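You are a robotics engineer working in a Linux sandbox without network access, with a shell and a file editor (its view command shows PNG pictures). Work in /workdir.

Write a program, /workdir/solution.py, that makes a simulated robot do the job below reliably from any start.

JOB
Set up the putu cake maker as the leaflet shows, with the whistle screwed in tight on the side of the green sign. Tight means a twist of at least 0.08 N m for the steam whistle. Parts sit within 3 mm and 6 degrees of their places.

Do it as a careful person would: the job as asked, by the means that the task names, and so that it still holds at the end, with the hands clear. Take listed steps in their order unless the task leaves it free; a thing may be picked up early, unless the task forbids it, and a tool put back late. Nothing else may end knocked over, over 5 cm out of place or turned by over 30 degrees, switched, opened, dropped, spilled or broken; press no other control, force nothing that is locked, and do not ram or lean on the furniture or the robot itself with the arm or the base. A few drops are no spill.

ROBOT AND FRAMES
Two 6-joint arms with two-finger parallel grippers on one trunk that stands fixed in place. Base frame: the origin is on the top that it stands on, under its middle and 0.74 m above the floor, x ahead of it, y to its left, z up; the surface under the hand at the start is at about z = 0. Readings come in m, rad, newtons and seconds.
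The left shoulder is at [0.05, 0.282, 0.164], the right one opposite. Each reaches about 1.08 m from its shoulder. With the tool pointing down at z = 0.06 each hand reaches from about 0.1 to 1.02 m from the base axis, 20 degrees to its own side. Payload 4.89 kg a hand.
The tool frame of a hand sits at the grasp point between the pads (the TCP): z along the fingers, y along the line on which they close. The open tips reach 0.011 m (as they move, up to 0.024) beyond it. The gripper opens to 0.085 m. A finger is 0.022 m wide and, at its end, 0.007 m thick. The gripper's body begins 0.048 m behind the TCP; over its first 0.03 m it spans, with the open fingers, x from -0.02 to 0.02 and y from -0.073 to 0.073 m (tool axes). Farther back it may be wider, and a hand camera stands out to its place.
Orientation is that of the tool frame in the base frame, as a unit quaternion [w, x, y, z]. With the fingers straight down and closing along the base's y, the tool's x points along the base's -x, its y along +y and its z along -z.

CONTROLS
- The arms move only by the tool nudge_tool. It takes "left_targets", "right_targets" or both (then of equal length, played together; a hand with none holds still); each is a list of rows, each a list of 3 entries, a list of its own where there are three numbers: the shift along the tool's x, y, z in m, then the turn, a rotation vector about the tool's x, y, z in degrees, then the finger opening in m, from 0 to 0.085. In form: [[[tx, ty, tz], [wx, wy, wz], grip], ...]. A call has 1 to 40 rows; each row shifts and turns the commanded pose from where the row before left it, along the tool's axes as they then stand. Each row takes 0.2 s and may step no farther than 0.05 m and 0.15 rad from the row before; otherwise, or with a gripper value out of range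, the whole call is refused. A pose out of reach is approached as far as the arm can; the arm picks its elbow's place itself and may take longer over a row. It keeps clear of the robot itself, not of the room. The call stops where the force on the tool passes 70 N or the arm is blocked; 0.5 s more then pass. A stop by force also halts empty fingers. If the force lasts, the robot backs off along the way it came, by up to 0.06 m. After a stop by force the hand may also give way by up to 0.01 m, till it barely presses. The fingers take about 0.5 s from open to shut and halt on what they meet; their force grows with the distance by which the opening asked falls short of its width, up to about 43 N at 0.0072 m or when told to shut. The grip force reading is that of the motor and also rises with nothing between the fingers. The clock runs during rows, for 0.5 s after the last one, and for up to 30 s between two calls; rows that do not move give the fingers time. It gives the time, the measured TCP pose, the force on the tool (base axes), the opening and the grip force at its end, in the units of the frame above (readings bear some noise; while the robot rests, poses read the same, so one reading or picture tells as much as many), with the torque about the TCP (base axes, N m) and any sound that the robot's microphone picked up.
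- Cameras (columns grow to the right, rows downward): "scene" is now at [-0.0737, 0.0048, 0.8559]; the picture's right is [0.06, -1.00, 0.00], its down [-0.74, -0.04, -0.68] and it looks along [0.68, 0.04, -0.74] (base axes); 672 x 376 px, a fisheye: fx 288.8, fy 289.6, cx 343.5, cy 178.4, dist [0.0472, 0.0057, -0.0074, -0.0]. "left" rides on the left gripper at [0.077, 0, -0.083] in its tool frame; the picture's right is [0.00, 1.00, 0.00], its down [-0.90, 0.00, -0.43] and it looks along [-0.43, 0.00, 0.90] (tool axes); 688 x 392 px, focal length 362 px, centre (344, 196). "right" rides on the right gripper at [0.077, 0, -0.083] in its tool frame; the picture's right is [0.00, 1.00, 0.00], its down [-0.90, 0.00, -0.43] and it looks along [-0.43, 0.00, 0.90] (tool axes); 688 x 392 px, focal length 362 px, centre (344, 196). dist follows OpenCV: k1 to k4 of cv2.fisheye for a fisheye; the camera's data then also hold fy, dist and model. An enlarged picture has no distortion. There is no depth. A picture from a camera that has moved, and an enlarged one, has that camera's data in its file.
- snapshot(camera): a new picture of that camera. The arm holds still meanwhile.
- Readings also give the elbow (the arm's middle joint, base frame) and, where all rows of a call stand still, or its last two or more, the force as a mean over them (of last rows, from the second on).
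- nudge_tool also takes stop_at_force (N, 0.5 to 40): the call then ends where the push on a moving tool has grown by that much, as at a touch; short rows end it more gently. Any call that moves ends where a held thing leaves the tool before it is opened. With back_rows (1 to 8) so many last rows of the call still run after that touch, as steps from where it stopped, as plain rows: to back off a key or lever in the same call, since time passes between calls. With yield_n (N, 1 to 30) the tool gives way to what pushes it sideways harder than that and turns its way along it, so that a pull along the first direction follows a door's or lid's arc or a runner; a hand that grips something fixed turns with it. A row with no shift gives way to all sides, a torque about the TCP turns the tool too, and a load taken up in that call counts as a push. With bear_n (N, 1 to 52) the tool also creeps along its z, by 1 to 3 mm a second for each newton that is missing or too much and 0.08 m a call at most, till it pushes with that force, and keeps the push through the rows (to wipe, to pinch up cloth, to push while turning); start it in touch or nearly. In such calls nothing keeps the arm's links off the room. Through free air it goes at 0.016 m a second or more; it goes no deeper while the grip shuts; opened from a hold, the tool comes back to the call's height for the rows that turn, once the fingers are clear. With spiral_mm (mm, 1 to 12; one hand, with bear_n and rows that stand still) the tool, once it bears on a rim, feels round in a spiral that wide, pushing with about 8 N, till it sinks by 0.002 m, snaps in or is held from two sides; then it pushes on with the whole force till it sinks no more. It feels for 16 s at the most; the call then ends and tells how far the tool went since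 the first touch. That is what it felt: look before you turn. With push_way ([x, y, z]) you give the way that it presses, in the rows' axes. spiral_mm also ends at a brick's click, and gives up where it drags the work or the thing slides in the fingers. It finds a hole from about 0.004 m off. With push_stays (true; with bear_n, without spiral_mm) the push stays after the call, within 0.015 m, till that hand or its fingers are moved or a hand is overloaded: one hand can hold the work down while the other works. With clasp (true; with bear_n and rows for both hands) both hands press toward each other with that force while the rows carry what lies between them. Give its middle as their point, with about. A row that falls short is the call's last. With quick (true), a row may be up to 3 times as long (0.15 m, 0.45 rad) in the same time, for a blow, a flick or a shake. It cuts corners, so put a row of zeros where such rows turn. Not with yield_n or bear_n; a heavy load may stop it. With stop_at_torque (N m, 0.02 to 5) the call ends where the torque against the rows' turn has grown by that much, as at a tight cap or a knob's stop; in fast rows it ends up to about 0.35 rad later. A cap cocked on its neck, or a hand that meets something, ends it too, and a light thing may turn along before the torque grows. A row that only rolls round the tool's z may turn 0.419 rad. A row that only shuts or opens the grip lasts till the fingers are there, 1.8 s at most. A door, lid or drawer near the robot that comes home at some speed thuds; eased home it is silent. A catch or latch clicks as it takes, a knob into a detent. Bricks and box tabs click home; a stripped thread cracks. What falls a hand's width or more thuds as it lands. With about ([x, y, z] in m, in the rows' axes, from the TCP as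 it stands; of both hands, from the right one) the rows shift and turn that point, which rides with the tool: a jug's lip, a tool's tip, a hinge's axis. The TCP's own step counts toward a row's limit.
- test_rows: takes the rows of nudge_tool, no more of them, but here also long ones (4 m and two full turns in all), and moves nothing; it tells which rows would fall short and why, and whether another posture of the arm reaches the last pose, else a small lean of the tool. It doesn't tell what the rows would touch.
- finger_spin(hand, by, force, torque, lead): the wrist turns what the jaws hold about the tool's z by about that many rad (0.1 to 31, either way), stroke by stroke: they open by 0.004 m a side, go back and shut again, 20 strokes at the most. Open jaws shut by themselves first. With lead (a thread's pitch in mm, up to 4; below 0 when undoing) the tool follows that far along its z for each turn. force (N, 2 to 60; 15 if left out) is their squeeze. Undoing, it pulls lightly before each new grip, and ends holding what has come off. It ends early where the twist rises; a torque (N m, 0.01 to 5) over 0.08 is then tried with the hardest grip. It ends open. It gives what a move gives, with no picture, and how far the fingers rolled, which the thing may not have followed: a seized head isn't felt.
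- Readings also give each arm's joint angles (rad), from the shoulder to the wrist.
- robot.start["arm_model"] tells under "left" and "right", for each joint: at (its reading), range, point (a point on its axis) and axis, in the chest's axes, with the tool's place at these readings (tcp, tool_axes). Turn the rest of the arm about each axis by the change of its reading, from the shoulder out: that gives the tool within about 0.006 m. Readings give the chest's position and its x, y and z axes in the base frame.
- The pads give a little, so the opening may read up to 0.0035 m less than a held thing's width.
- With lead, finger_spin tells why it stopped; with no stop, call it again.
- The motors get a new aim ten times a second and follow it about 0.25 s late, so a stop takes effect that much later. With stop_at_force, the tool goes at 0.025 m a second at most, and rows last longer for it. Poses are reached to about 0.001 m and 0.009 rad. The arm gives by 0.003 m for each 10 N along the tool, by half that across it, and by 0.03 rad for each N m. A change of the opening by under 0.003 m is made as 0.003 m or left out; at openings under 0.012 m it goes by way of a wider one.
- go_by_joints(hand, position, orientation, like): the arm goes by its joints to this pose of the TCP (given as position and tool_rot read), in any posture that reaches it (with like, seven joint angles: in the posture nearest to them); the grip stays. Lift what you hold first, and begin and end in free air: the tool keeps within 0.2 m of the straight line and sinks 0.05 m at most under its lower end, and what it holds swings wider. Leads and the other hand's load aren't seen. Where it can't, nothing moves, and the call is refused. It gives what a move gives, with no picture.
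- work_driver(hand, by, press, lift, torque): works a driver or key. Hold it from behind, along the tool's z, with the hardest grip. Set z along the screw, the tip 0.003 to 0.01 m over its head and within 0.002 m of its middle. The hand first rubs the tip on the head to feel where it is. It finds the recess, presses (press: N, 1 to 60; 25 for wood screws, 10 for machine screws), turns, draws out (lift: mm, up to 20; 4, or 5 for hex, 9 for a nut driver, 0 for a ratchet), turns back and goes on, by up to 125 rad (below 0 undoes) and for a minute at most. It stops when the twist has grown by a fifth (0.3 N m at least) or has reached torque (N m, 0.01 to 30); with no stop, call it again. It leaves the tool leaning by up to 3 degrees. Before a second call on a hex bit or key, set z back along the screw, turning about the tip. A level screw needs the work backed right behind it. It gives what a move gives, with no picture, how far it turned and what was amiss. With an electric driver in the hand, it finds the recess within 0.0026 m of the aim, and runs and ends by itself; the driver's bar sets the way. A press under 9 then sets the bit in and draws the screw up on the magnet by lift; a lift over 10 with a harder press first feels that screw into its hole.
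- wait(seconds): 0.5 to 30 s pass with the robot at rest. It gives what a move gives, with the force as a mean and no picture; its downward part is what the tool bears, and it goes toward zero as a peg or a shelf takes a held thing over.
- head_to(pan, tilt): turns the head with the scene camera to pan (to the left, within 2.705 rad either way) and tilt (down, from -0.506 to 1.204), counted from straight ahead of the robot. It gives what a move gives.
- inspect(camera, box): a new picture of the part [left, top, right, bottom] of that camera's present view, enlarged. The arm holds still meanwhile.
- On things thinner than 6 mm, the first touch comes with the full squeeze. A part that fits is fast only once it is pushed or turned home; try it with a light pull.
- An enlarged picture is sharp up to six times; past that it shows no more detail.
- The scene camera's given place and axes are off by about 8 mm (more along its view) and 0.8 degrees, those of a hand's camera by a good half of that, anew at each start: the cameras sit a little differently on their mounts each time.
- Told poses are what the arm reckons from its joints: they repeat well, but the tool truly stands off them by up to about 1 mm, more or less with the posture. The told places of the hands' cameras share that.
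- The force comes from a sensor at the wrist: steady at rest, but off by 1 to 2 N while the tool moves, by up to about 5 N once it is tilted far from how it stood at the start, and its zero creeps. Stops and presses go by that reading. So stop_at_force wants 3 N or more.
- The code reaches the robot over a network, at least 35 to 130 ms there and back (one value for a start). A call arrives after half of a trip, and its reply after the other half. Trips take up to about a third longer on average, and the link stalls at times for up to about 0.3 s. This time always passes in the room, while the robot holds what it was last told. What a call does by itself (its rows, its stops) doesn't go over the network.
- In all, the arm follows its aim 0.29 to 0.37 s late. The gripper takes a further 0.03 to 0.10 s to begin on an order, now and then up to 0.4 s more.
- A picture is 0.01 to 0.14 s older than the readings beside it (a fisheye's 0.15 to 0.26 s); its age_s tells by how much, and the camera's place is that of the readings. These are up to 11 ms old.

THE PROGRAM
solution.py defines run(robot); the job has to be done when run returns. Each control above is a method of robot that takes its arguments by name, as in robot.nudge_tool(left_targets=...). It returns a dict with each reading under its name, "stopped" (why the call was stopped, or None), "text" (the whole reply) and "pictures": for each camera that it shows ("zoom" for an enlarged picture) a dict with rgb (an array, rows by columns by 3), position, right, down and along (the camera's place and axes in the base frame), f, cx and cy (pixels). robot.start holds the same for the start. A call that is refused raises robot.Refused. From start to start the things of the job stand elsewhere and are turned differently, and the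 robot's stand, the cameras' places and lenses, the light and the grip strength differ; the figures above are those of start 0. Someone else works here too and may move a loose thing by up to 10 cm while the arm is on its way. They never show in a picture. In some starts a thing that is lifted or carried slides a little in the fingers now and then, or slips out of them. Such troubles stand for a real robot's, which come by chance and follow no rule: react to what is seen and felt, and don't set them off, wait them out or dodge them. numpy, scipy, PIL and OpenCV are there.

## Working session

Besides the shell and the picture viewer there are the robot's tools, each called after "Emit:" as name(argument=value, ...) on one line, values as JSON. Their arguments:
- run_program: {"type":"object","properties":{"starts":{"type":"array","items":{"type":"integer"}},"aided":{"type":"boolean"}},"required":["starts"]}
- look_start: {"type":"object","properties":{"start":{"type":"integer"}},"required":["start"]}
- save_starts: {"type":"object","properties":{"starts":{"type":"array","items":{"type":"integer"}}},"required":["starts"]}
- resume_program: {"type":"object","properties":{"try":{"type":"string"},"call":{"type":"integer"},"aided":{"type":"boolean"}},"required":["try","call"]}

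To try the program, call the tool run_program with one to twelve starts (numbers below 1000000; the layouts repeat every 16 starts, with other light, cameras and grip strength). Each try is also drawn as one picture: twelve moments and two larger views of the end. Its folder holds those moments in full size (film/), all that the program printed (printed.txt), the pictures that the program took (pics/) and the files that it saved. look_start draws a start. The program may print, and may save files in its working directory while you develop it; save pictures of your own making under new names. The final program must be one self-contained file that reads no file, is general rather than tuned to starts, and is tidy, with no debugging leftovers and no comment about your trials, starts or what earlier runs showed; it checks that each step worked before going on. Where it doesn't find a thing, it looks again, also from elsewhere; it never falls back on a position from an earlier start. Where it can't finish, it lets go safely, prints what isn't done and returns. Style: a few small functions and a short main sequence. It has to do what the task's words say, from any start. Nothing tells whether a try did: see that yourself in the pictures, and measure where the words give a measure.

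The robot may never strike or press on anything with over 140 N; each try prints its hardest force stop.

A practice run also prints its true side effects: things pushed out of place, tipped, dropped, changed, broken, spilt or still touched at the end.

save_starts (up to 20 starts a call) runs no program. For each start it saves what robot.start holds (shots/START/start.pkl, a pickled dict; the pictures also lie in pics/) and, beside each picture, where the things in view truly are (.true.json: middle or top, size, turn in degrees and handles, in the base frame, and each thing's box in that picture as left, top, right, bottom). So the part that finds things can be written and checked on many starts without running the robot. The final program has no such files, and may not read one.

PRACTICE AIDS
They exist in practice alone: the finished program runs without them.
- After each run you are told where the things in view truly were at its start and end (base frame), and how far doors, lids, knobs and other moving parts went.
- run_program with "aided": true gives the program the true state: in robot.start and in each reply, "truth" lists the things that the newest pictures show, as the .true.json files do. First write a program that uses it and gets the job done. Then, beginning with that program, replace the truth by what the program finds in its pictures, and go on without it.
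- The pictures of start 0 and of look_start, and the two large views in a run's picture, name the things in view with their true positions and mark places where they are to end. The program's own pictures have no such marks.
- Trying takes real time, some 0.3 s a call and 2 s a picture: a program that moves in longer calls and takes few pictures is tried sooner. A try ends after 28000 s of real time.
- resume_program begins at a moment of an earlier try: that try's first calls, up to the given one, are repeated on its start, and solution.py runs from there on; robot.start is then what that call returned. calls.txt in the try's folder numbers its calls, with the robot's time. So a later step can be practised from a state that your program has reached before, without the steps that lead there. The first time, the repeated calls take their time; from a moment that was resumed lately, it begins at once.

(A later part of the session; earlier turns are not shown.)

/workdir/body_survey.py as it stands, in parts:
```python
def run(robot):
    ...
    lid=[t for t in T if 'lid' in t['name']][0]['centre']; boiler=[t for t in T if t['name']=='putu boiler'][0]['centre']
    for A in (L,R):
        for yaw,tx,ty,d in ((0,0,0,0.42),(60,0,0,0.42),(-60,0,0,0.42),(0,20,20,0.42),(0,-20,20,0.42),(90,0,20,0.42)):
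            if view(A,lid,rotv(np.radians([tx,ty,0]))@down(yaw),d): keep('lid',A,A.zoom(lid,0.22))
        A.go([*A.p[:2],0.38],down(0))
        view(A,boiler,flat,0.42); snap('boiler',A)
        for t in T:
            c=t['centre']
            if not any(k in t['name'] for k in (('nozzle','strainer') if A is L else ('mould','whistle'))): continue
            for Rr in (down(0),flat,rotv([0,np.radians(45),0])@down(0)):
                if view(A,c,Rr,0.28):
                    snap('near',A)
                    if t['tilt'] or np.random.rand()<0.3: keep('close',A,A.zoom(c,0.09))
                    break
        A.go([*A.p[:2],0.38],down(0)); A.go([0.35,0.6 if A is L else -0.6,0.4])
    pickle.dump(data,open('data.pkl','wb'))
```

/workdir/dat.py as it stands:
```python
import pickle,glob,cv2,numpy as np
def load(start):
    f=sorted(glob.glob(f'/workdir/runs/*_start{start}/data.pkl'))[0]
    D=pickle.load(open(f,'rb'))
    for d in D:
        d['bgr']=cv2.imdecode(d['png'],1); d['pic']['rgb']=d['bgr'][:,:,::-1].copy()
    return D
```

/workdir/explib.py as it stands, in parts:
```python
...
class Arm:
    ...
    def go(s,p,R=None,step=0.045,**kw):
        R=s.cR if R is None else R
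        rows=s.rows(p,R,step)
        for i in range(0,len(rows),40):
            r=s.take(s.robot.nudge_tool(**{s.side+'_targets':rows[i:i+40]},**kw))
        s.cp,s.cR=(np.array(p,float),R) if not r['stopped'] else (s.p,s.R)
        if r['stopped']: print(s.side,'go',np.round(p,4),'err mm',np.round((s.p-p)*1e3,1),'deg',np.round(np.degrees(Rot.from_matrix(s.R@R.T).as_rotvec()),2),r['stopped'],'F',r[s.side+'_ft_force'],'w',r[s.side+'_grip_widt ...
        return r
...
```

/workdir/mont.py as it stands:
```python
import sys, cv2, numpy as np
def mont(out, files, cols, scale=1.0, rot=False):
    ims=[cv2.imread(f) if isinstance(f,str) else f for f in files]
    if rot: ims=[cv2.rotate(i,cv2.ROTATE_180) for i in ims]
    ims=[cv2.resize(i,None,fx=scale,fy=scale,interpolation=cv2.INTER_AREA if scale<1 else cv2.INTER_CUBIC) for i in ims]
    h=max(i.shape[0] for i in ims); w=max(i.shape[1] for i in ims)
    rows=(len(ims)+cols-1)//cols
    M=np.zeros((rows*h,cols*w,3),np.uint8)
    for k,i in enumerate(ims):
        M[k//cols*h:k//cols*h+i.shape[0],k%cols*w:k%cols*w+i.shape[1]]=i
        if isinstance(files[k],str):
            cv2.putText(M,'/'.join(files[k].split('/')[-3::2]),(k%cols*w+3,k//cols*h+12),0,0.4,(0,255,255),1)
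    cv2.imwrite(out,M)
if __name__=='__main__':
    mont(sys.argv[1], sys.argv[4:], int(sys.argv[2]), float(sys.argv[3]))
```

View /workdir/v/a.png

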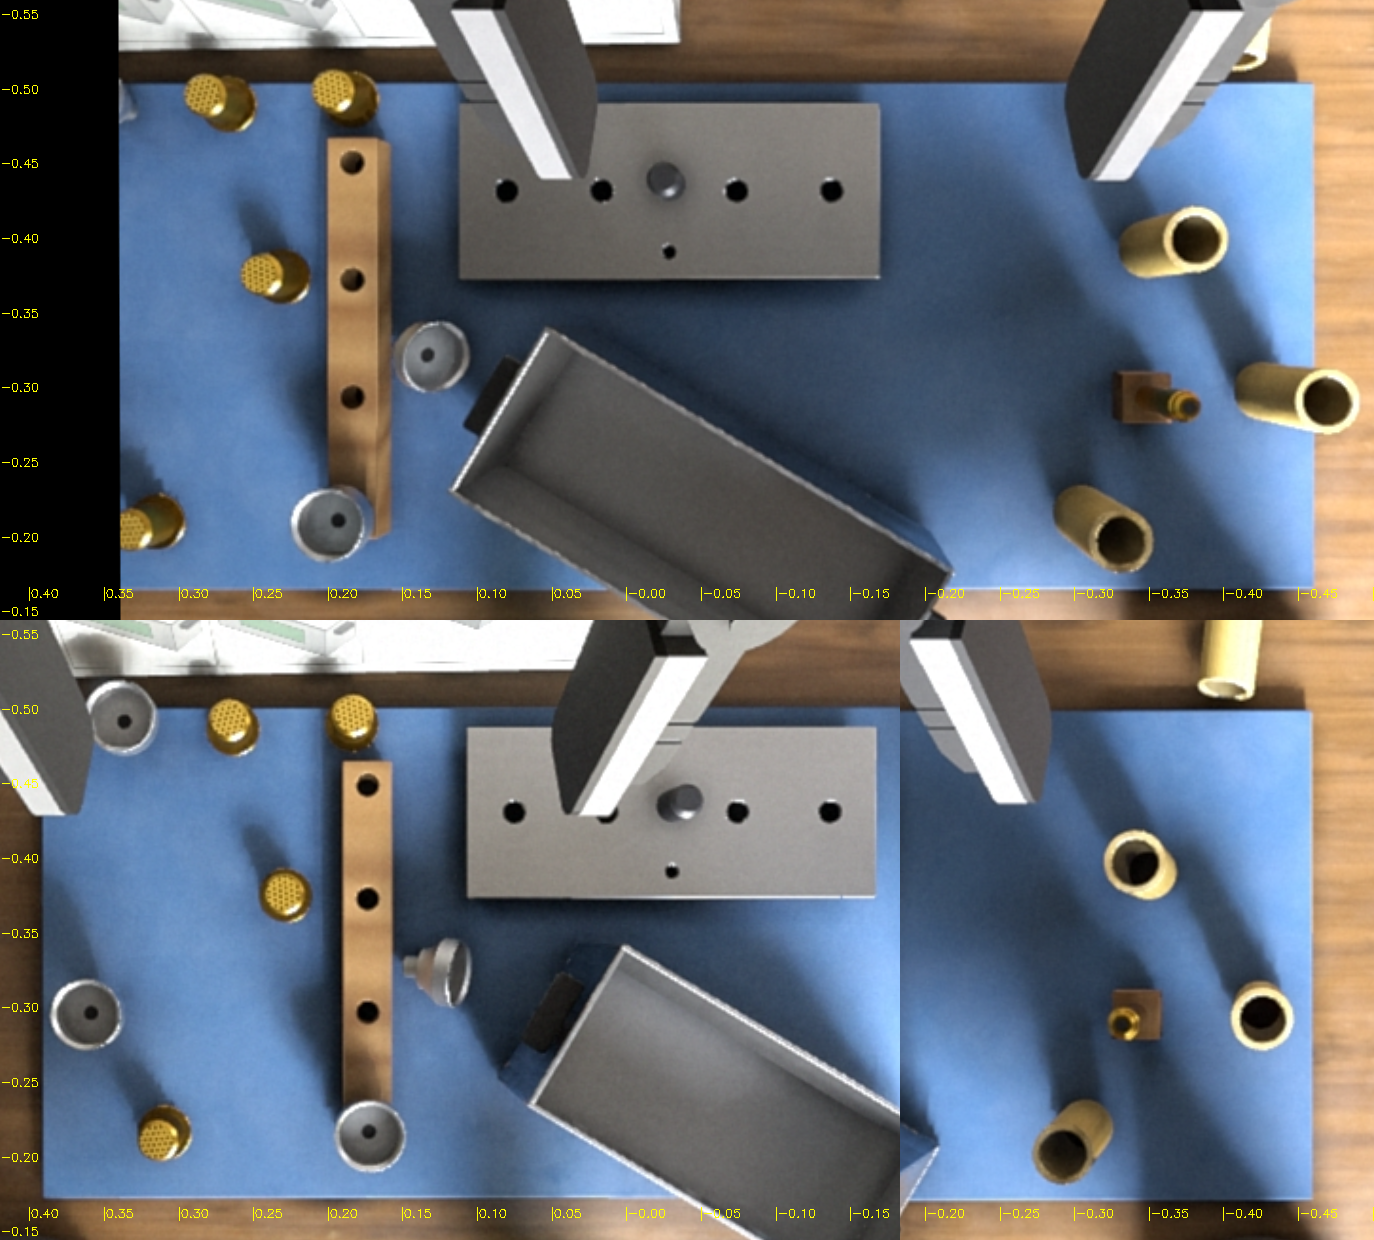

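```bash
cd /workdir; mkdir -p old; cp -r src old/src1; cp dev.py old/dev1.py; mv t_*.py t1.py old/
cat > src/a_geometry.py <<'E'
"""Sets up the putu cake maker: lid, whistle, four nozzles, four strainers, four moulds.

Things are found by fitting the outlines of their known shapes to the hand cameras' pictures.
Lengths are in m, except in the drawings of the shapes, which are in mm. Poses are 4 x 4 matrices.
"""
from copy import copy
from dataclasses import dataclass
from functools import cached_property, lru_cache
from heapq import heapify, heappop, heappush
from itertools import islice, product

import cv2
import numpy as np
from scipy.spatial import ConvexHull
from scipy.spatial.transform import Rotation

MM, DEG = 0.001, np.pi / 180
X, Y, Z = np.eye(3)
norm, inverse = np.linalg.norm, np.linalg.inv


# ---------------------------------------------------------------- geometry

def unit(v):
    return np.asarray(v, float) / max(norm(v), 1e-12)


def pose(at=(0, 0, 0), turn=(0, 0, 0)):
    """The pose with this place and this rotation vector."""
    T = np.eye(4)
    T[:3, :3], T[:3, 3] = cv2.Rodrigues(np.array(turn, float))[0], at
    return T


def spins(count):
    """Equal turns about z, all the way round."""
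    return np.array([pose(turn=2 * np.pi * k / count * Z) for k in range(count)])


def carried(T, points):
    return np.asarray(points) @ T[:3, :3].T + T[:3, 3]


def shifted(T, by):
    return pose(by) @ T


def turned(T, turn, about):
    """T after a turn (a rotation vector in the base frame) about a point."""
    return pose(about, turn) @ pose(-np.asarray(about)) @ T


def turn_of(T):
    return Rotation.from_matrix(T[..., :3, :3]).as_rotvec()


def apart(A, B):
    """The distance and the angle between poses."""
    return norm(A[..., :3, 3] - B[..., :3, 3], axis=-1), norm(turn_of(inverse(A) @ B), axis=-1)


def angle(a, b):
    return np.arccos(np.clip(unit(a) @ unit(b), -1, 1))


def lean(a, b):
    """The shortest turn that takes direction a to direction b."""
    axis = np.cross(a, b)
    return (unit(axis) if norm(axis) > 1e-9 else X) * angle(a, b)


def level(bearing):
    return np.array([np.cos(bearing), np.sin(bearing), 0])


def heading(v):
    return np.arctan2(v[..., 1], v[..., 0])


def grid(*axes):
    return np.stack(np.meshgrid(*axes, indexing="ij"), -1).reshape(-1, len(axes)).astype(float)


def nearest_on_rays(eye, points, places):
    """For each ray from a point to the eye and each place: how far along it and how far off the place lies."""
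    rays = (eye - points) / norm(eye - points, axis=1, keepdims=True)
    offsets = places - points[:, None]
    along = np.clip((offsets * rays[:, None]).sum(-1), 0, norm(eye - points, axis=1, keepdims=True))
    return along, norm(offsets - along[..., None] * rays[:, None], axis=-1)


def by_cost(costs, surcharge):
    """Yields the indices of options, cheapest first. Surcharges are worked out only as far as needed."""
    queue = [(cost, k, False) for k, cost in enumerate(costs) if cost < np.inf]
    heapify(queue)
    while queue:
        cost, k, final = heappop(queue)
        if final:
            yield k
        elif (more := surcharge(k)) < np.inf:
            heappush(queue, (cost + more, k, True))
E
cat > src/b_shapes.py <<'E'


# ---------------------------------------------------------------- shapes

def line(a, b, spacing):
    """An edge, drawn in mm: points on a straight line, and the line's direction at each."""
    a, b = np.asarray(a, float), np.asarray(b, float)
    count = max(1, round(norm(b - a) / spacing))
    return (a + np.outer((np.arange(count) + 0.5) / count, b - a)) * MM, np.tile(unit(b - a), (count, 1))


def ring(radius, z, x=0, y=0):
    """An edge, drawn in mm: points on a level circle, and the circle's direction at each."""
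    out = np.array([level(a) for a in np.linspace(0, 2 * np.pi, int(10 + 1.8 * radius), endpoint=False)])
    return (radius * out + [x, y, z]) * MM, np.cross(Z, out)


def rings(*pairs):
    return [ring(radius, z) for radius, z in pairs]


def loop(corners, spacing):
    return [line(a, b, spacing) for a, b in zip(corners, np.roll(corners, 1, 0))]


def rectangle(xs, ys, z, spacing):
    return loop(grid(xs, ys, [z])[[0, 1, 3, 2]], spacing)


class Block:
    """A convex solid, given by its corners (mm)."""

    def __init__(self, corners, spacing=12):
        corners = np.array(corners, float)
        self.planes = np.unique(ConvexHull(corners * MM).equations.round(7), axis=0)
        points = MM * grid(*[np.linspace(a, b, int((b - a) / spacing) + 2)
                             for a, b in zip(corners.min(0), corners.max(0))])
        self.skin = np.r_[corners * MM, points[np.abs(self.distance(points)) < 0.15 * spacing * MM]]

    def heights(self, points):
        return points @ self.planes[:, :3].T + self.planes[:, 3]

    def distance(self, points):
        return self.heights(points).max(-1)

    def hides(self, eye, points):
        near, far = self.heights(eye) + 0.3 * MM, self.heights(points) + 0.3 * MM
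        crossing = near / np.where(near == far, 1e-9, near - far)
        enters = np.where(near > 0, np.where(far < 0, crossing, 1), 0).max(1)
        return enters < np.where((near <= 0) & (far > 0), crossing, 1).min(1)

    def flanks(self, eye):
        return []


def box(xs, ys, zs, spacing=12):
    return Block(grid(xs, ys, zs), spacing)


class Turned:
    """A round solid, given by the (radius, height) corners of its section (mm)."""
    CELL, PAD = 0.25, 8

    def __init__(self, *section):
        section = np.array(section, float)
        self.walls = list(zip(section, np.roll(section, -1, 0)))
        self.skin = np.concatenate([ring(r, z)[0][::2] for r, z in section])
        self.middle = (section[:, 1].min() + section[:, 1].max()) / 2 * MM * Z
        self.radius = norm(self.skin - self.middle, axis=1).max()
        self.origin = np.array([0, section[:, 1].min() - self.PAD])
        cells = np.round((section - self.origin) / self.CELL).astype(np.int32)
        solid = np.zeros(cells.max(0)[::-1] + int(self.PAD / self.CELL), np.uint8)
        cv2.fillPoly(solid, [cells], 1)
        outside, inside = (cv2.distanceTransform(m, cv2.DIST_L2, 0) for m in (1 - solid, solid))
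        self.table = outside - np.maximum(inside - 1, 0)

    def distance(self, points):
        flat = np.stack([np.hypot(points[..., 0], points[..., 1]), points[..., 2]], -1)
        cell = (flat / MM - self.origin) / self.CELL
        near = np.clip(np.round(cell), 0, np.array(self.table.shape[::-1]) - 1).astype(int)
        beyond = np.maximum(norm(cell - near, axis=-1) - 1, 0)
        return (self.table[near[..., 1], near[..., 0]] + beyond) * self.CELL * MM

    def hides(self, eye, points):
        along, off = nearest_on_rays(eye, points, self.middle[None])
        hidden = off[:, 0] < self.radius
        starts, along = points[hidden], along[hidden]
        first = np.maximum(along - self.radius, 0.8 * MM)
        steps = first + (along + self.radius - first) * np.linspace(0, 1, 24) ** 1.5
        rays = (eye - starts) / norm(eye - starts, axis=1, keepdims=True)
        hidden[hidden] = self.distance(starts[:, None] + steps[..., None] * rays[:, None]).min(1) < -0.1 * MM
        return hidden

    def flanks(self, eye):
        """The straight lines along which the walls turn away from the eye."""
        lines = []
        for (r0, z0), (r1, z1) in self.walls:
            if z1 - z0 > 4 and r0 > 0:
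                cosine = (r0 + (r1 - r0) * (eye[2] / MM - z0) / (z1 - z0)) / max(norm(eye[:2]) / MM, 1e-6)
                for side in (-1, 1) if abs(cosine) < 1 else ():
                    out = level(heading(eye) + side * np.arccos(cosine))
                    lines.append(line(r0 * out + z0 * Z, r1 * out + z1 * Z, 2))
        return lines


class Rods:
    """Rods with round ends, each given by two points and a radius (m), as chains of balls."""

    def __init__(self, *rods):
        chains = [np.linspace([*a, r], [*b, r], int(1.5 * norm(np.subtract(a, b)) / r) + 2) for a, b, r in rods]
        self.centres, self.radii = np.concatenate(chains)[:, :3], np.concatenate(chains)[:, 3]

    @property
    def skin(self):
        return np.concatenate([self.centres + np.outer(self.radii, way) for way in (X, Y, Z, -X, -Y, -Z)])

    def distance(self, points):
        return (norm(points[..., None, :] - self.centres, axis=-1) - self.radii).min(-1)

    def hides(self, eye, points):
        return (nearest_on_rays(eye, points, self.centres)[1] < self.radii).any(1)


class Shape:
    """Solids, and the edges on them that show in a picture."""

    def __init__(self, name, solids, edges=()):
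        self.name, self.solids, self.edges = name, solids, list(edges)
        self.skin = np.concatenate([solid.skin for solid in solids])
        self.middle = (self.skin.min(0) + self.skin.max(0)) / 2
        self.radius = norm(self.skin - self.middle, axis=1).max()


@dataclass(eq=False)
class Thing:
    """A shape at a pose. The score tells how well it fitted the pictures."""
    shape: Shape
    pose: np.ndarray
    score: float = 0.0

    @property
    def middle(self):
        return carried(self.pose, self.shape.middle)

    @property
    def axis(self):
        return self.pose[:3, 2]

    @property
    def skin(self):
        return carried(self.pose, self.shape.skin)

    def local(self, points):
        return (points - self.pose[:3, 3]) @ self.pose[:3, :3]

    def distance(self, points):
        local = self.local(points)
        return np.min([solid.distance(local) for solid in self.shape.solids], 0)

    def hides(self, eye, points):
        hidden = nearest_on_rays(eye, points, self.middle[None])[1][:, 0] < self.shape.radius + MM
        if hidden.any():
            eye, points = self.local(eye), self.local(points[hidden])
            hidden[hidden] = np.any([solid.hides(eye, points) for solid in self.shape.solids], 0)
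        return hidden

    def outline(self, eye):
        """Points on the edges that face the eye, and the edges' directions."""
        edges = self.shape.edges + [f for solid in self.shape.solids for f in solid.flanks(self.local(eye))]
        points, along = (np.concatenate(column) for column in zip(*edges))
        points, along = carried(self.pose, points), along @ self.pose[:3, :3].T
        seen = ~self.hides(eye, points)
        return points[seen], along[seen]


def lathed(name, section, edges):
    return Shape(name, [Turned(*section)], rings(*edges))


# The lid's origin is the middle of its top face and the boiler's the middle of its rim.
# The whistle's hole and the green sign are on their side of -y. The other origins lie at the foot.
HOLES, WHISTLE_HOLE = (-106, -44, 44, 106), -40
LID = Shape("lid", [box((-137, 137), (-57, 57), (-3, 0)), box((-131, 131), (-51, 51), (-13, -3)),
                    Turned((0, 0), (11, 0), (11, 19.5), (8.5, 22), (0, 22))],
            rectangle((-137, 137), (-57, 57), 0, 7) + [ring(8, 0, x) for x in HOLES]
            + [ring(5, 0, 0, WHISTLE_HOLE)] + rings((11, 0), (11, 19.5)))
BOILER = Shape("boiler", [solid for s in (-1, 1) for solid in (
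    box((-135, 135), (52.5 * s, 55 * s), (-75, 0)), box((132.5 * s, 135 * s), (-55, 55), (-75, 0)),
    box((135 * s, 153 * s), (-25, 25), (-26, -14)))] + [box((-135, 135), (-55, 55), (-75, -72), 30)],
    rectangle((-135, 135), (-55, 55), 0, 10) + rectangle((-132.5, 132.5), (-52.5, 52.5), 0, 10)
    + rectangle((-135, 135), (-55, 55), -72, 14) + [line((x, y, -70), (x, y, -4), 10)
                                                    for x, y in grid((-135, 135), (-55, 55))])
NOZZLE = lathed("nozzle", [(0, 0), (5.5, 0), (7.5, 2), (7.5, 14), (14, 14), (14, 17), (22.5, 28.5), (22.5, 39),
                           (21.5, 39), (19.5, 37), (19.5, 29), (0, 29)],
                [(5.5, 0), (7.5, 2), (14, 14), (22.5, 28.5), (22.5, 39), (19.5, 37), (19.5, 29), (5, 29)])
STRAINER = lathed("strainer", [(0, 0), (18.5, 0), (18.5, 2), (13.5, 2), (13.5, 20), (11.5, 22), (0, 22)],
                  [(18.5, 0), (18.5, 2), (13.5, 2), (13.5, 20), (11.5, 22)])
MOULD = lathed("mould", [(14, 0), (18.4, 0), (19, 0.6), (19, 59.4), (18.4, 60), (14, 60)],
               [(14, 0), (19, 0.6), (19, 59.4), (14, 60)])
WHISTLE = lathed("whistle", [(0, 0), (4.5, 0), (4.5, 9), (8, 9), (8, 39), (8.5, 39), (9.5, 40), (9.5, 54), (8.5, 55),
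                             (8, 55), (8, 57), (6, 59), (0, 59)],
                 [(4.5, 0), (8, 9), (9.5, 40), (9.5, 54), (8.5, 55), (8, 57), (6, 59), (3.5, 59)])
PLATE = box((-430, 430), (-170, 170), (0, 12), 40)
BOARD = Shape("board", [PLATE, box((-221, -189), (-131, 131), (12, 28)), box((294, 326), (-56, -24), (12, 28))],
              rectangle((-430, 430), (-170, 170), 12, 30) + rectangle((-221, -189), (-131, 131), 28, 12)
              + rectangle((294, 326), (-56, -24), 28, 8))
LEAFLET = Shape("leaflet", [Block([(x, y, z) for x in (-210, 210) for y, z in ((-97, 0), (0, 266), (97, 0))], 40)],
                loop(np.array([(-210, -97, 0), (210, -97, 0), (210, 0, 266), (-210, 0, 266)]), 14))
TABLE = Thing(Shape("table", [box((-300, 900), (-1200, 1200), (-100, 0), 400)]), pose())
MAST = Thing(Shape("mast", [Rods((0 * Z, 0.9 * Z, 0.045))]), pose())
PARTS = WHISTLE, NOZZLE, STRAINER, MOULD


def tip(opening):
    """How far the finger tips reach beyond the TCP."""
    return np.sqrt((57.5 * MM) ** 2 - (opening / 2 - 5.5 * MM) ** 2) - 33 * MM


def on_fingers(opening, *drawings):
    """Each drawing on both fingers. It is drawn with y outward from the pad's face and z from its tip."""
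    return [np.add(points, [0, opening / 2 / MM, tip(opening) / MM]) * [1, s, 1] for points in drawings for s in (-1, 1)]


def pads(opening):
    corners = [(s * x, y, z) for s in (-1, 1) for y in (0, 6.7) for x, z in ((8, 0), (11, -3), (11, -37.4))]
    edges = [[(10.9, y, -36), (10.9, y, -6)] for y in (0, 1.55, 6.65)] + [
        [(-10.9, 0, -36), (-10.9, 0, -6)], [(10, 2, -2), (10, 6, -2)], [(10.9, 0.5, -37.4), (10.9, 6, -37.4)],
        [(-7, 0, -0.1), (7, 0, -0.1)], [(-9, 0, -37.4), (9, 0, -37.4)], [(-2, 1.55, -37.4), (9, 1.55, -37.4)]]
    return Shape("pads", [Block(c, 5) for c in on_fingers(opening, corners)],
                 [line(a, b, 1) for a, b in on_fingers(opening, *edges)])


@lru_cache(maxsize=None)
def hand(opening):
    """The gripper and its camera, in the tool frame."""
    back = [(x, y, z) for x in (-8, 8) for y, z in ((6, -7), (11, -7), (15, -13), (18, -40), (6, -40))]
    links = [(x, y, z) for x in (-20, 20) for y, z in ((1, -39), (17, -37), (32, -47), (32, -60), (1, -60))]
    return Shape("hand", pads(opening).solids + [Block(c, 8) for c in on_fingers(opening, back, links)]
                 + [box((-20, 20), (-70, 70), (-100, -48)), box((-38, 38), (-38, 38), (-150, -78), 20),
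                    box((38, 104), (-28, 28), (-130, -72), 15)])
E
cat > src/c_view.py <<'E'


# ---------------------------------------------------------------- pictures

def sample(image, pixels):
    """The image's values between its pixels; zero outside of it."""
    at = np.ascontiguousarray(pixels, np.float32).reshape(len(pixels), -1, 2)
    return cv2.remap(image, at, None, cv2.INTER_LINEAR).reshape(pixels.shape[:-1] + image.shape[2:])


def edginess(slopes, across):
    """How steeply the colours change in this direction, and how much that is like an edge (0 to 1)."""
    (xx, xy, yy), (nx, ny) = np.moveaxis(slopes, -1, 0), np.moveaxis(across, -1, 0)
    steep, faint = np.maximum(xx * nx * nx + 2 * xy * nx * ny + yy * ny * ny, 0), 3.0
    return np.sqrt(steep), np.maximum(4 * steep - 3 * (xx + yy), 0) / (xx + yy + faint ** 2)


class View:
    """A picture, the pose of the camera that took it, and the things that may stand in its way."""
    BEARINGS = np.arange(12) * np.pi / 12

    def __init__(self, rgb, camera, f, centre, covers=()):
        self.rgb, self.camera, self.f, self.centre, self.covers = rgb, camera, f, np.array(centre), list(covers)
        self.eye, self.size = camera[:3, 3], np.array(rgb.shape[1::-1])
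        smooth = cv2.GaussianBlur(rgb.astype(np.float32), (0, 0), 0.7)
        dx, dy = (cv2.Sobel(smooth, -1, *order, scale=1 / 8) for order in ((1, 0), (0, 1)))
        self.slopes = np.dstack([(dx * dx).mean(2), (dx * dy).mean(2), (dy * dy).mean(2)])

    def among(self, things):
        view = copy(self)
        view.covers = self.covers + list(things)
        return view

    def reduced(self, factor):
        factor = min(factor, 1)
        rgb = cv2.resize(self.rgb, None, fx=factor, fy=factor, interpolation=cv2.INTER_AREA)
        return View(rgb, self.camera, self.f * factor, (self.centre + 0.5) * factor - 0.5, self.covers)

    def pixels(self, points):
        local = (points - self.eye) @ self.camera[:3, :3]
        return self.centre + self.f * local[..., :2] / np.maximum(local[..., 2:], 1e-3)

    def on_level(self, pixels, height):
        """The points at this height that these pixels show."""
        rays = np.insert((pixels - self.centre) / self.f, 2, 1, -1) @ self.camera[:3, :3].T
        return self.eye + rays * (height - self.eye[2]) / np.minimum(rays[..., 2:], -1e-3)

    def scale(self, point):
        """Pixels per m at this point."""
        return self.f / max((point - self.eye) @ self.camera[:3, 2], 0.05)

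    def shows(self, points):
        at = self.pixels(points)
        shown = ((at > 2) & (at < self.size - 3)).all(1)
        nearer = points + 3 * MM * (self.eye - points) / norm(self.eye - points, axis=1, keepdims=True)
        for cover in self.covers:
            shown[shown] = ~cover.hides(self.eye, nearer[shown])
        return shown

    def colours(self, points):
        return sample(self.rgb, self.pixels(points)).astype(float)

    def across(self, points, along):
        """The direction across each edge, in the picture."""
        step = self.pixels(points + 0.1 * MM * along) - self.pixels(points)
        return step[:, ::-1] * [-1, 1] / np.maximum(norm(step, axis=1, keepdims=True), 1e-9)

    def outline(self, thing):
        """The points of the thing's outline that show, the directions across it, and their share of it."""
        points, along = thing.outline(self.eye)
        shown = self.shows(points)
        return points[shown], self.across(points[shown], along[shown]), shown.sum() / max(len(shown), 1)

    def nearest_edges(self, points, across, reach):
        """For each point, how many pixels off the picture's edge lies, and how clear that edge is."""
        steps = np.linspace(-1, 1, 2 * int(min(1.5 * reach + 2, 24)) + 1) * (1.5 * reach + 2)
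        at = self.pixels(points)[:, None] + steps[:, None] * across[:, None]
        steep, clear = edginess(sample(self.slopes, at), across[:, None])
        before, here, after = steep[:, :-2], steep[:, 1:-1], steep[:, 2:]
        clear = clear[:, 1:-1] * ((here > before) & (here >= after))
        off = steps[1:-1] + (steps[1] - steps[0]) * np.clip(
            (after - before) / np.maximum(4 * here - 2 * before - 2 * after, 1e-9), -0.5, 0.5)
        best = np.arange(len(points)), (clear * np.sqrt(here) * np.exp(-(off / reach) ** 2)).argmax(1)
        return off[best], clear[best]

    @cached_property
    def edge_maps(self):
        """For each of the bearings, where edges lie across it."""
        return np.float32([edginess(self.slopes, np.float32(level(a)[:2]))[1] for a in self.BEARINGS])

    @cached_property
    def wide_edge_maps(self):
        wide = np.array([cv2.GaussianBlur(cv2.dilate(m, np.ones((2, 2))), (3, 3), 0) for m in self.edge_maps])
        wide[:, [0, -1]] = wide[:, :, [0, -1]] = 0
        return wide

    def matches(self, thing, shifts):
        """Roughly how well the thing's outline lies on edges, for each of these shifts."""
        points, along = thing.outline(self.eye)
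        points, along = (a[np.linspace(0, len(a) - 1, 90).astype(int)] for a in (points, along))
        maps = np.round(heading(self.across(points, along)) / self.BEARINGS[1]).astype(int) % len(self.BEARINGS)
        x, y, z = (np.float32(shifts @ axis)[:, None] + np.float32((points - self.eye) @ axis)
                   for axis in self.camera[:3, :3].T)
        z = np.float32(self.f) / np.maximum(z, 0.01)
        u, v = (np.clip(a * z + np.float32(c + 1), 0, int(n) - 1).astype(np.int32)
                for a, c, n in zip((x, y), self.centre, self.size))
        return self.wide_edge_maps[maps, v, u].mean(1)

    def strange_places(self, things):
        """Places where edges run all ways, as around a small part, that none of these things accounts for."""
        at = grid(*[np.arange(1, n, 3) for n in self.size]).reshape(-1, len(range(1, self.size[1], 3)), 2)
        solid = [t for t in things if t.shape not in (BOARD, LID)]
        plain = self.among(solid).shows(self.on_level(at.reshape(-1, 2), 15 * MM)).reshape(at.shape[:2]).T
        plain = cv2.resize(np.uint8(plain), self.size, interpolation=cv2.INTER_NEAREST)
        plain = cv2.erode(plain, np.ones((5, 5)))
        for thing in things:
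            for u, v in np.round(self.pixels(self.outline(thing)[0])):
                cv2.circle(plain, (int(u), int(v)), 4, 0, -1)
        blur = 11 * MM * self.scale(self.on_level(self.centre, 0))
        near = np.array([cv2.GaussianBlur(m * m * plain, (0, 0), blur) for m in self.edge_maps])
        mixed = near.mean(0) - np.abs(np.tensordot(np.exp(2j * self.BEARINGS), near, 1)) * 1.3 / len(near)
        peaks = np.argwhere((mixed == cv2.dilate(mixed, np.ones((int(3 * blur),) * 2))) & (mixed > 0.008))
        return self.on_level(np.float64(peaks[np.argsort(-mixed[tuple(peaks.T)]), ::-1]), 35 * MM)


def rated(views, thing):
    """The thing, scored by the share of its outline that lies on edges. Little of it in view counts less."""
    found, most = [np.zeros(1)], 0
    for view in views:
        points, across, share = view.outline(thing)
        if len(points) > 7:
            width = max(1.0, 0.3 * MM * view.scale(thing.middle))
            off, clear = view.nearest_edges(points, across, width)
            found, most = found + [clear * np.exp(-(off / width) ** 2 / 2)], max(most, share)
    return Thing(thing.shape, thing.pose, np.concatenate(found).mean() * min(1, most / 0.3))


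def refine(views, thing, reach, shift, turn, rounds=8):
    """The thing, moved till its outline lies on the pictures' edges.

    Edges are taken from as far as reach at first. The pose is expected to be off by about shift and turn."""
    moved, stiffness = np.zeros(6), 1 / np.square(np.r_[shift * np.ones(3), turn * np.ones(3)])
    for k in range(rounds):
        A, b = np.diag(stiffness), -moved * stiffness
        for view in views:
            points, across, _ = view.outline(thing)
            if len(points) > 7:
                first = max(reach * view.scale(thing.middle), 1.2)
                width = first * (1.2 / first) ** min(1, k / (rounds - 3))
                off, clear = view.nearest_edges(points, across, width)
                slope = np.stack([((view.pixels(points + 1e-5 * e) - view.pixels(points)) * across).sum(1)
                                  for e in (X, Y, Z)], 1) / 1e-5
                J = np.c_[slope, np.cross(points - thing.middle, slope)]
                weight = clear / (1 + (1.5 * off / width) ** 2) ** 2 / width ** 2
                A, b = A + J.T * weight @ J, b + J.T @ (weight * off)
        step = np.linalg.solve(A, b)
        thing, moved = Thing(thing.shape, shifted(turned(thing.pose, step[3:], thing.middle), step[:3])), moved + step
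    return rated(views, thing)


def best(things):
    return max(things, key=lambda thing: thing.score)


def search(views, guesses, shifts, step, turn, tries=6):
    """The best fit that comes of trying each guess at each of the shifts, which lie a step apart."""
    coarse = [view.reduced(2 / step / view.scale(guesses[0].middle)) for view in views]
    scores = np.array([sum(view.matches(guess, shifts) for view in coarse) for guess in guesses])
    fits = []
    for _ in range(tries):
        k, at = np.unravel_index(scores.argmax(), scores.shape)
        scores[k, norm(shifts - shifts[at], axis=1) < 2.5 * step] = 0
        guess = Thing(guesses[k].shape, shifted(guesses[k].pose, shifts[at]))
        fits.append(refine(views, guess, 1.2 * step, 12 * MM, turn, 10))
    return best(fits)
E
cat > src/d_arm.py <<'E'


# ---------------------------------------------------------------- arms

DOWN, OPEN = pose(turn=np.pi * Y), 0.085


class Arm:
    """One arm: its readings, its links, its moves and its camera."""

    def __init__(self, robot, side):
        self.robot, self.side, self.sign = robot, side, 1 if side == "left" else -1
        self.base = np.add(robot.start["arm_model"][side]["point"][0], robot.start["chest position"])
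        self.opening, self.load = OPEN, None
        self.read(robot.start)
        told = robot.start["pictures"][side]
        camera = pose(told["position"], turn_of(np.c_[told["right"], told["down"], told["along"]]))
        self.mount = inverse(self.tool) @ camera

    def read(self, reply):
        w, *xyz = reply[f"{self.side}_tool_rot"]
        self.tool = pose(reply[f"{self.side}_position"], Rotation.from_quat([*xyz, w]).as_rotvec())
        self.width, self.force = reply[f"{self.side}_grip_width"], np.array(reply[f"{self.side}_ft_force"])
        return reply["stopped"]

    def posture(self, tool):
        """The links and the wrist's roll for this pose of the tool; no links if it is out of reach."""
        along = tool[:3, 2]
        wrist = tool[:3, 3] - 0.242 * along
        out = wrist - self.base
        ahead = level(heading(out) + self.sign * np.arcsin(0.134 / max(norm(out[:2]), 0.134)))
        left = np.cross(Z, ahead)
        inward, link = -self.sign * left, unit(np.cross(along, left))
        bend = wrist - 0.1 * link
        span = bend - 0.134 * inward - self.base
        roll = np.arctan2(tool[:3, 1] @ link, -tool[:3, 0] @ link)
        if norm(out[:2]) < 0.17 or not 0.2 < norm(span) < 0.805:
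            return None, roll
        first = (0.425 ** 2 - 0.392 ** 2 + span @ span) / (2 * norm(span))
        elbow = self.base + first * unit(span) + np.sqrt(0.425 ** 2 - first ** 2) * unit(np.cross(span, left))
        return Rods((self.base - 0.1 * Z, self.base, 0.07), (self.base, self.base + 0.158 * inward, 0.062),
                    (self.base + 0.138 * inward, elbow + 0.138 * inward, 0.055),
                    (elbow + 0.14 * inward, elbow + 0.02 * inward, 0.06), (elbow, self.base + span, 0.045),
                    (self.base + span, bend, 0.048), (bend, wrist, 0.048), (wrist, wrist + 0.08 * along, 0.048)), roll

    def burden(self, tool, opening, load=None):
        """The hand and its load, with the tool at this pose."""
        return [Thing(hand(round(opening, 3)), tool)] + ([Thing(load.shape, tool @ load.pose)] if load else [])

    @property
    def body(self):
        links = self.posture(self.tool)[0]
        return self.burden(self.tool, self.width, self.load) + [Thing(Shape("arm", [links]), pose())] * bool(links)

    def stance(self, tool):
        """The tool's place, lean and yaw, with the yaw counted the way round that the wrist can go."""
        tilt, bearing = lean(-Z, tool[:3, 2]), heading(tool[:3, 3] - 0.242 * tool[:3, 2] - self.base)
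        yaw, guess = heading(-(pose(turn=-tilt) @ tool)[:3, 0]), bearing + self.posture(tool)[1]
        return np.r_[tool[:3, 3], tilt, guess + (yaw - guess + np.pi) % (2 * np.pi) - np.pi]

    def glide(self, *poses, step=0.04):
        """Poses at short steps along straight lines, from just after the first of these to the last."""
        stances, path = [self.stance(T) for T in poses], []
        for a, b in zip(stances, stances[1:]):
            change = b - a
            count = int(max(norm(change[:3]) / step, (norm(change[3:6]) + abs(change[6])) / 0.13)) + 1
            path += [pose(s[:3], s[3:6]) @ pose(turn=s[6] * Z) @ DOWN for s in np.linspace(a, b, count + 1)[1:]]
        return path

    def rows(self, path):
        steps = [inverse(a) @ b for a, b in zip([self.tool] + path, path)]
        return [[step[:3, 3].tolist(), (turn_of(step) / DEG).tolist(), float(self.opening)] for step in steps]

    def reaches(self, path):
        sparse = path[::-1][::len(path) // 40 + 1][::-1]
        try:
            reply = self.robot.test_rows(**{f"{self.side}_targets": self.rows(sparse)})
        except self.robot.Refused:
            return False
        return "every row is in reach" in reply["text"]

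    def follow(self, path, **options):
        """Runs along the path and comes to rest. Returns why it was stopped, if it was."""
        rows = self.rows(path + path[-1:] * (not options))
        for first in range(0, len(rows), 40):
            stopped = self.read(self.robot.nudge_tool(**{f"{self.side}_targets": rows[first:first + 40]}, **options))
            if stopped:
                return stopped
        return None

    def move(self, goal, step=0.04, **options):
        return self.follow(self.glide(self.tool, goal, step=step), **options)

    def set_fingers(self, opening):
        self.opening = min(max(opening, 0), OPEN)
        self.follow([self.tool])

    def picture(self, about=None, size=None):
        """What the camera sees: all of it, or enlarged to show this much around a point."""
        camera = self.tool @ self.mount
        if about is None:
            taken = self.robot.snapshot(camera=self.side)["pictures"][self.side]
        else:
            x, y, z = carried(inverse(camera), about)
            frame = np.array([688, 392])
            half = frame / 2 * np.clip(362 * size / z / frame[1], 1 / 6, 1)
            middle = np.clip(frame / 2 + 362 * np.array([x, y]) / z, half, frame - half)
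            corners = np.r_[middle - half, middle + half].round().astype(int).tolist()
            taken = self.robot.inspect(camera=self.side, box=corners)["pictures"]["zoom"]
        covers = [Thing(Shape("fingers", self.body[0].shape.solids[:6]), self.tool)] + self.body[1:]
        return View(taken["rgb"], camera, taken["f"], (taken["cx"] - 0.5, taken["cy"] - 0.5), covers)

    def calibrate(self):
        """Finds where the camera truly sits on its mount, from how it sees the finger pads."""
        self.set_fingers(0.045)
        view = self.picture(carried(self.tool, 12 * MM * Z), 0.075)
        view.covers = []
        across = np.arange(-14, 14, 0.8)
        shifts = grid(across, across, np.arange(-24, 24, 2)) * MM @ view.camera[:3, :3].T
        seen = search([view], [Thing(pads(self.width), self.tool)], shifts, 0.8 * MM, 0.01)
        if seen.score > 0.6:
            self.mount = inverse(seen.pose) @ view.camera
        self.set_fingers(OPEN)
        return seen.score > 0.6
E
cat > dev.py <<'E'
import glob,pickle,time
for _f in sorted(glob.glob('/workdir/src/[a-y]*.py')): exec(compile(open(_f).read(),_f,'exec'))
from dat import load
from mont import mont
exec(open('/workdir/draw.py').read())
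MOUNT0=np.eye(4); _a=unit([-0.431,0,0.902]); MOUNT0[:3,:3]=np.c_[Y,np.cross(_a,Y),_a]; MOUNT0[:3,3]=[0.077,0,-0.083]
def told(p): return pose(p['position'],turn_of(np.c_[p['right'],p['down'],p['along']]))
_ba=pickle.load(open('/workdir/ba.pkl','rb')); _tm=pickle.load(open('/workdir/tm.pkl','rb'))
class Fake:
    Refused=RuntimeError
    def __init__(s,start): s.start=pickle.load(open(f'/workdir/shots/{start}/start.pkl','rb'))
_F=Fake(0)
def dview(s,d):
    a=Arm(_F,d['side']); a.tool=told(d['pic'])@inverse(_tm[s,d['side']]); a.width=d['w']; p=d['pic']
    covers=[Thing(Shape("fingers",a.body[0].shape.solids[:6]),a.tool)]+a.body[1:]
    return View(p['rgb'],a.tool@MOUNT0@_ba[s,d['side']],p['f'],(p['cx']-.5,p['cy']-.5),covers)
def truthpose(t):
    if 'lid' in t['name']: return Thing(LID,pose(np.array(t['centre'])-[0,0,0.0045],Z*t['yaw']*DEG))
    if t['name']=='putu boiler': return Thing(BOILER,pose(np.array(t['centre'])+[0,0,0.0375],Z*t['yaw']*DEG))
    if 'board' in t['name']: return Thing(BOARD,pose(np.array(t['centre'])*[1,1,0],Z*t['yaw']*DEG))
    if 'leaflet' in t['name']: return Thing(LEAFLET,pose(np.array(t['centre'])*[1,1,0],Z*t['yaw']*DEG))
    for s in PARTS:
        if s.name in t['name']: return Thing(s,pose(np.array(t['centre'])-s.middle))
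E
cat > draw.py <<'E'
def draw(view,things,s=1,crop=None,im=None,text=True):
    im=cv2.resize(view.rgb[:,:,::-1],None,fx=s,fy=s,interpolation=cv2.INTER_CUBIC) if im is None else im
    for t in things:
        if t.shape.edges:
            pts,_,_=view.outline(t)
            for u in (view.pixels(pts)+0.5)*s-0.5: cv2.circle(im,tuple(np.round(u*16).astype(int)),16 if s>1.5 else 10,(0,0,255),-1,cv2.LINE_AA,4)
        else:
            for u in (view.pixels(t.skin)+0.5)*s-0.5: cv2.circle(im,tuple(np.round(np.clip(u,-1e4,1e4)).astype(int)),0,(0,255,0),-1)
        u=np.clip(view.pixels(t.middle)*s,-1e4,1e4)
        if text: cv2.putText(im,'%s%.2f/%d'%(t.shape.name[0],t.score,angle(t.axis,Z)/DEG),(int(u[0])-20,int(u[1])-18),0,0.4,(255,0,255),1)
    if crop is not None:
        u=(view.pixels(crop[0])*s).astype(int); h=int(crop[1]*view.scale(crop[0])*s); im=cv2.resize(cv2.getRectSubPix(im,(2*h,2*h),(float(u[0]),float(u[1]))),(crop[2],)*2,interpolation=cv2.INTER_AREA)
    return im
E
cat > t1.py <<'E'
from dev import *
# posture against the arm model, and pad calibration
for side in ('left','right'):
    a=Arm(_F,side); links,roll=a.posture(a.tool); print(side,roll,_F.start[side+'_joint angles'],_F.start[side+'_elbow'],len(links.centres),len(hand(0.05).skin))
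for d in load(0)[::4]:
    a=Arm(_F,d['side']); T=np.eye(4); T[:3,:3]=d['R']; T[:3,3]=d['p']; print(d['side'],round(a.posture(T)[1],2),d['q'][6],a.stance(T).round(2))
err=[]
for s in (0,1,2,3,4,5,6,13,14,15):
    for d in pickle.load(open(f'runs/013_start{s}/fing.pkl','rb')):
        if d['tag']!='pads' or abs(d['w']-0.045)>0.002: continue
        p=d['pic']; view=View(cv2.imdecode(d['png'],1)[:,:,::-1].copy(),MOUNT0,p['f'],(p['cx']-.5,p['cy']-.5)); t0=time.time()
        across = np.arange(-14, 14, 0.8)
        shifts = grid(across, across, np.arange(-24, 24, 2)) * MM @ view.camera[:3, :3].T
        seen = search([view], [Thing(pads(d['w']), pose())], shifts, 0.8 * MM, 0.01)
        E=inverse(MOUNT0@_ba[s,d['side']])@inverse(seen.pose)@MOUNT0; err.append(np.r_[E[:3,3]*1e3,turn_of(E)/DEG,seen.score,time.time()-t0])
print(np.mean(err,0).round(2),np.std(err,0).round(2),np.min(err,0).round(2),np.max(err,0).round(2),sep='\n')
E
python3 t1.py
```

```text
Traceback (most recent call last):
  File "/workdir/t1.py", line 4, in <module>
    a=Arm(_F,side); links,roll=a.posture(a.tool); print(side,roll,_F.start[side+'_joint angles'],_F.start[side+'_elbow'],len(links.centres),len(hand(0.05).skin))
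          ^^
NameError: name '_F' is not defined
```

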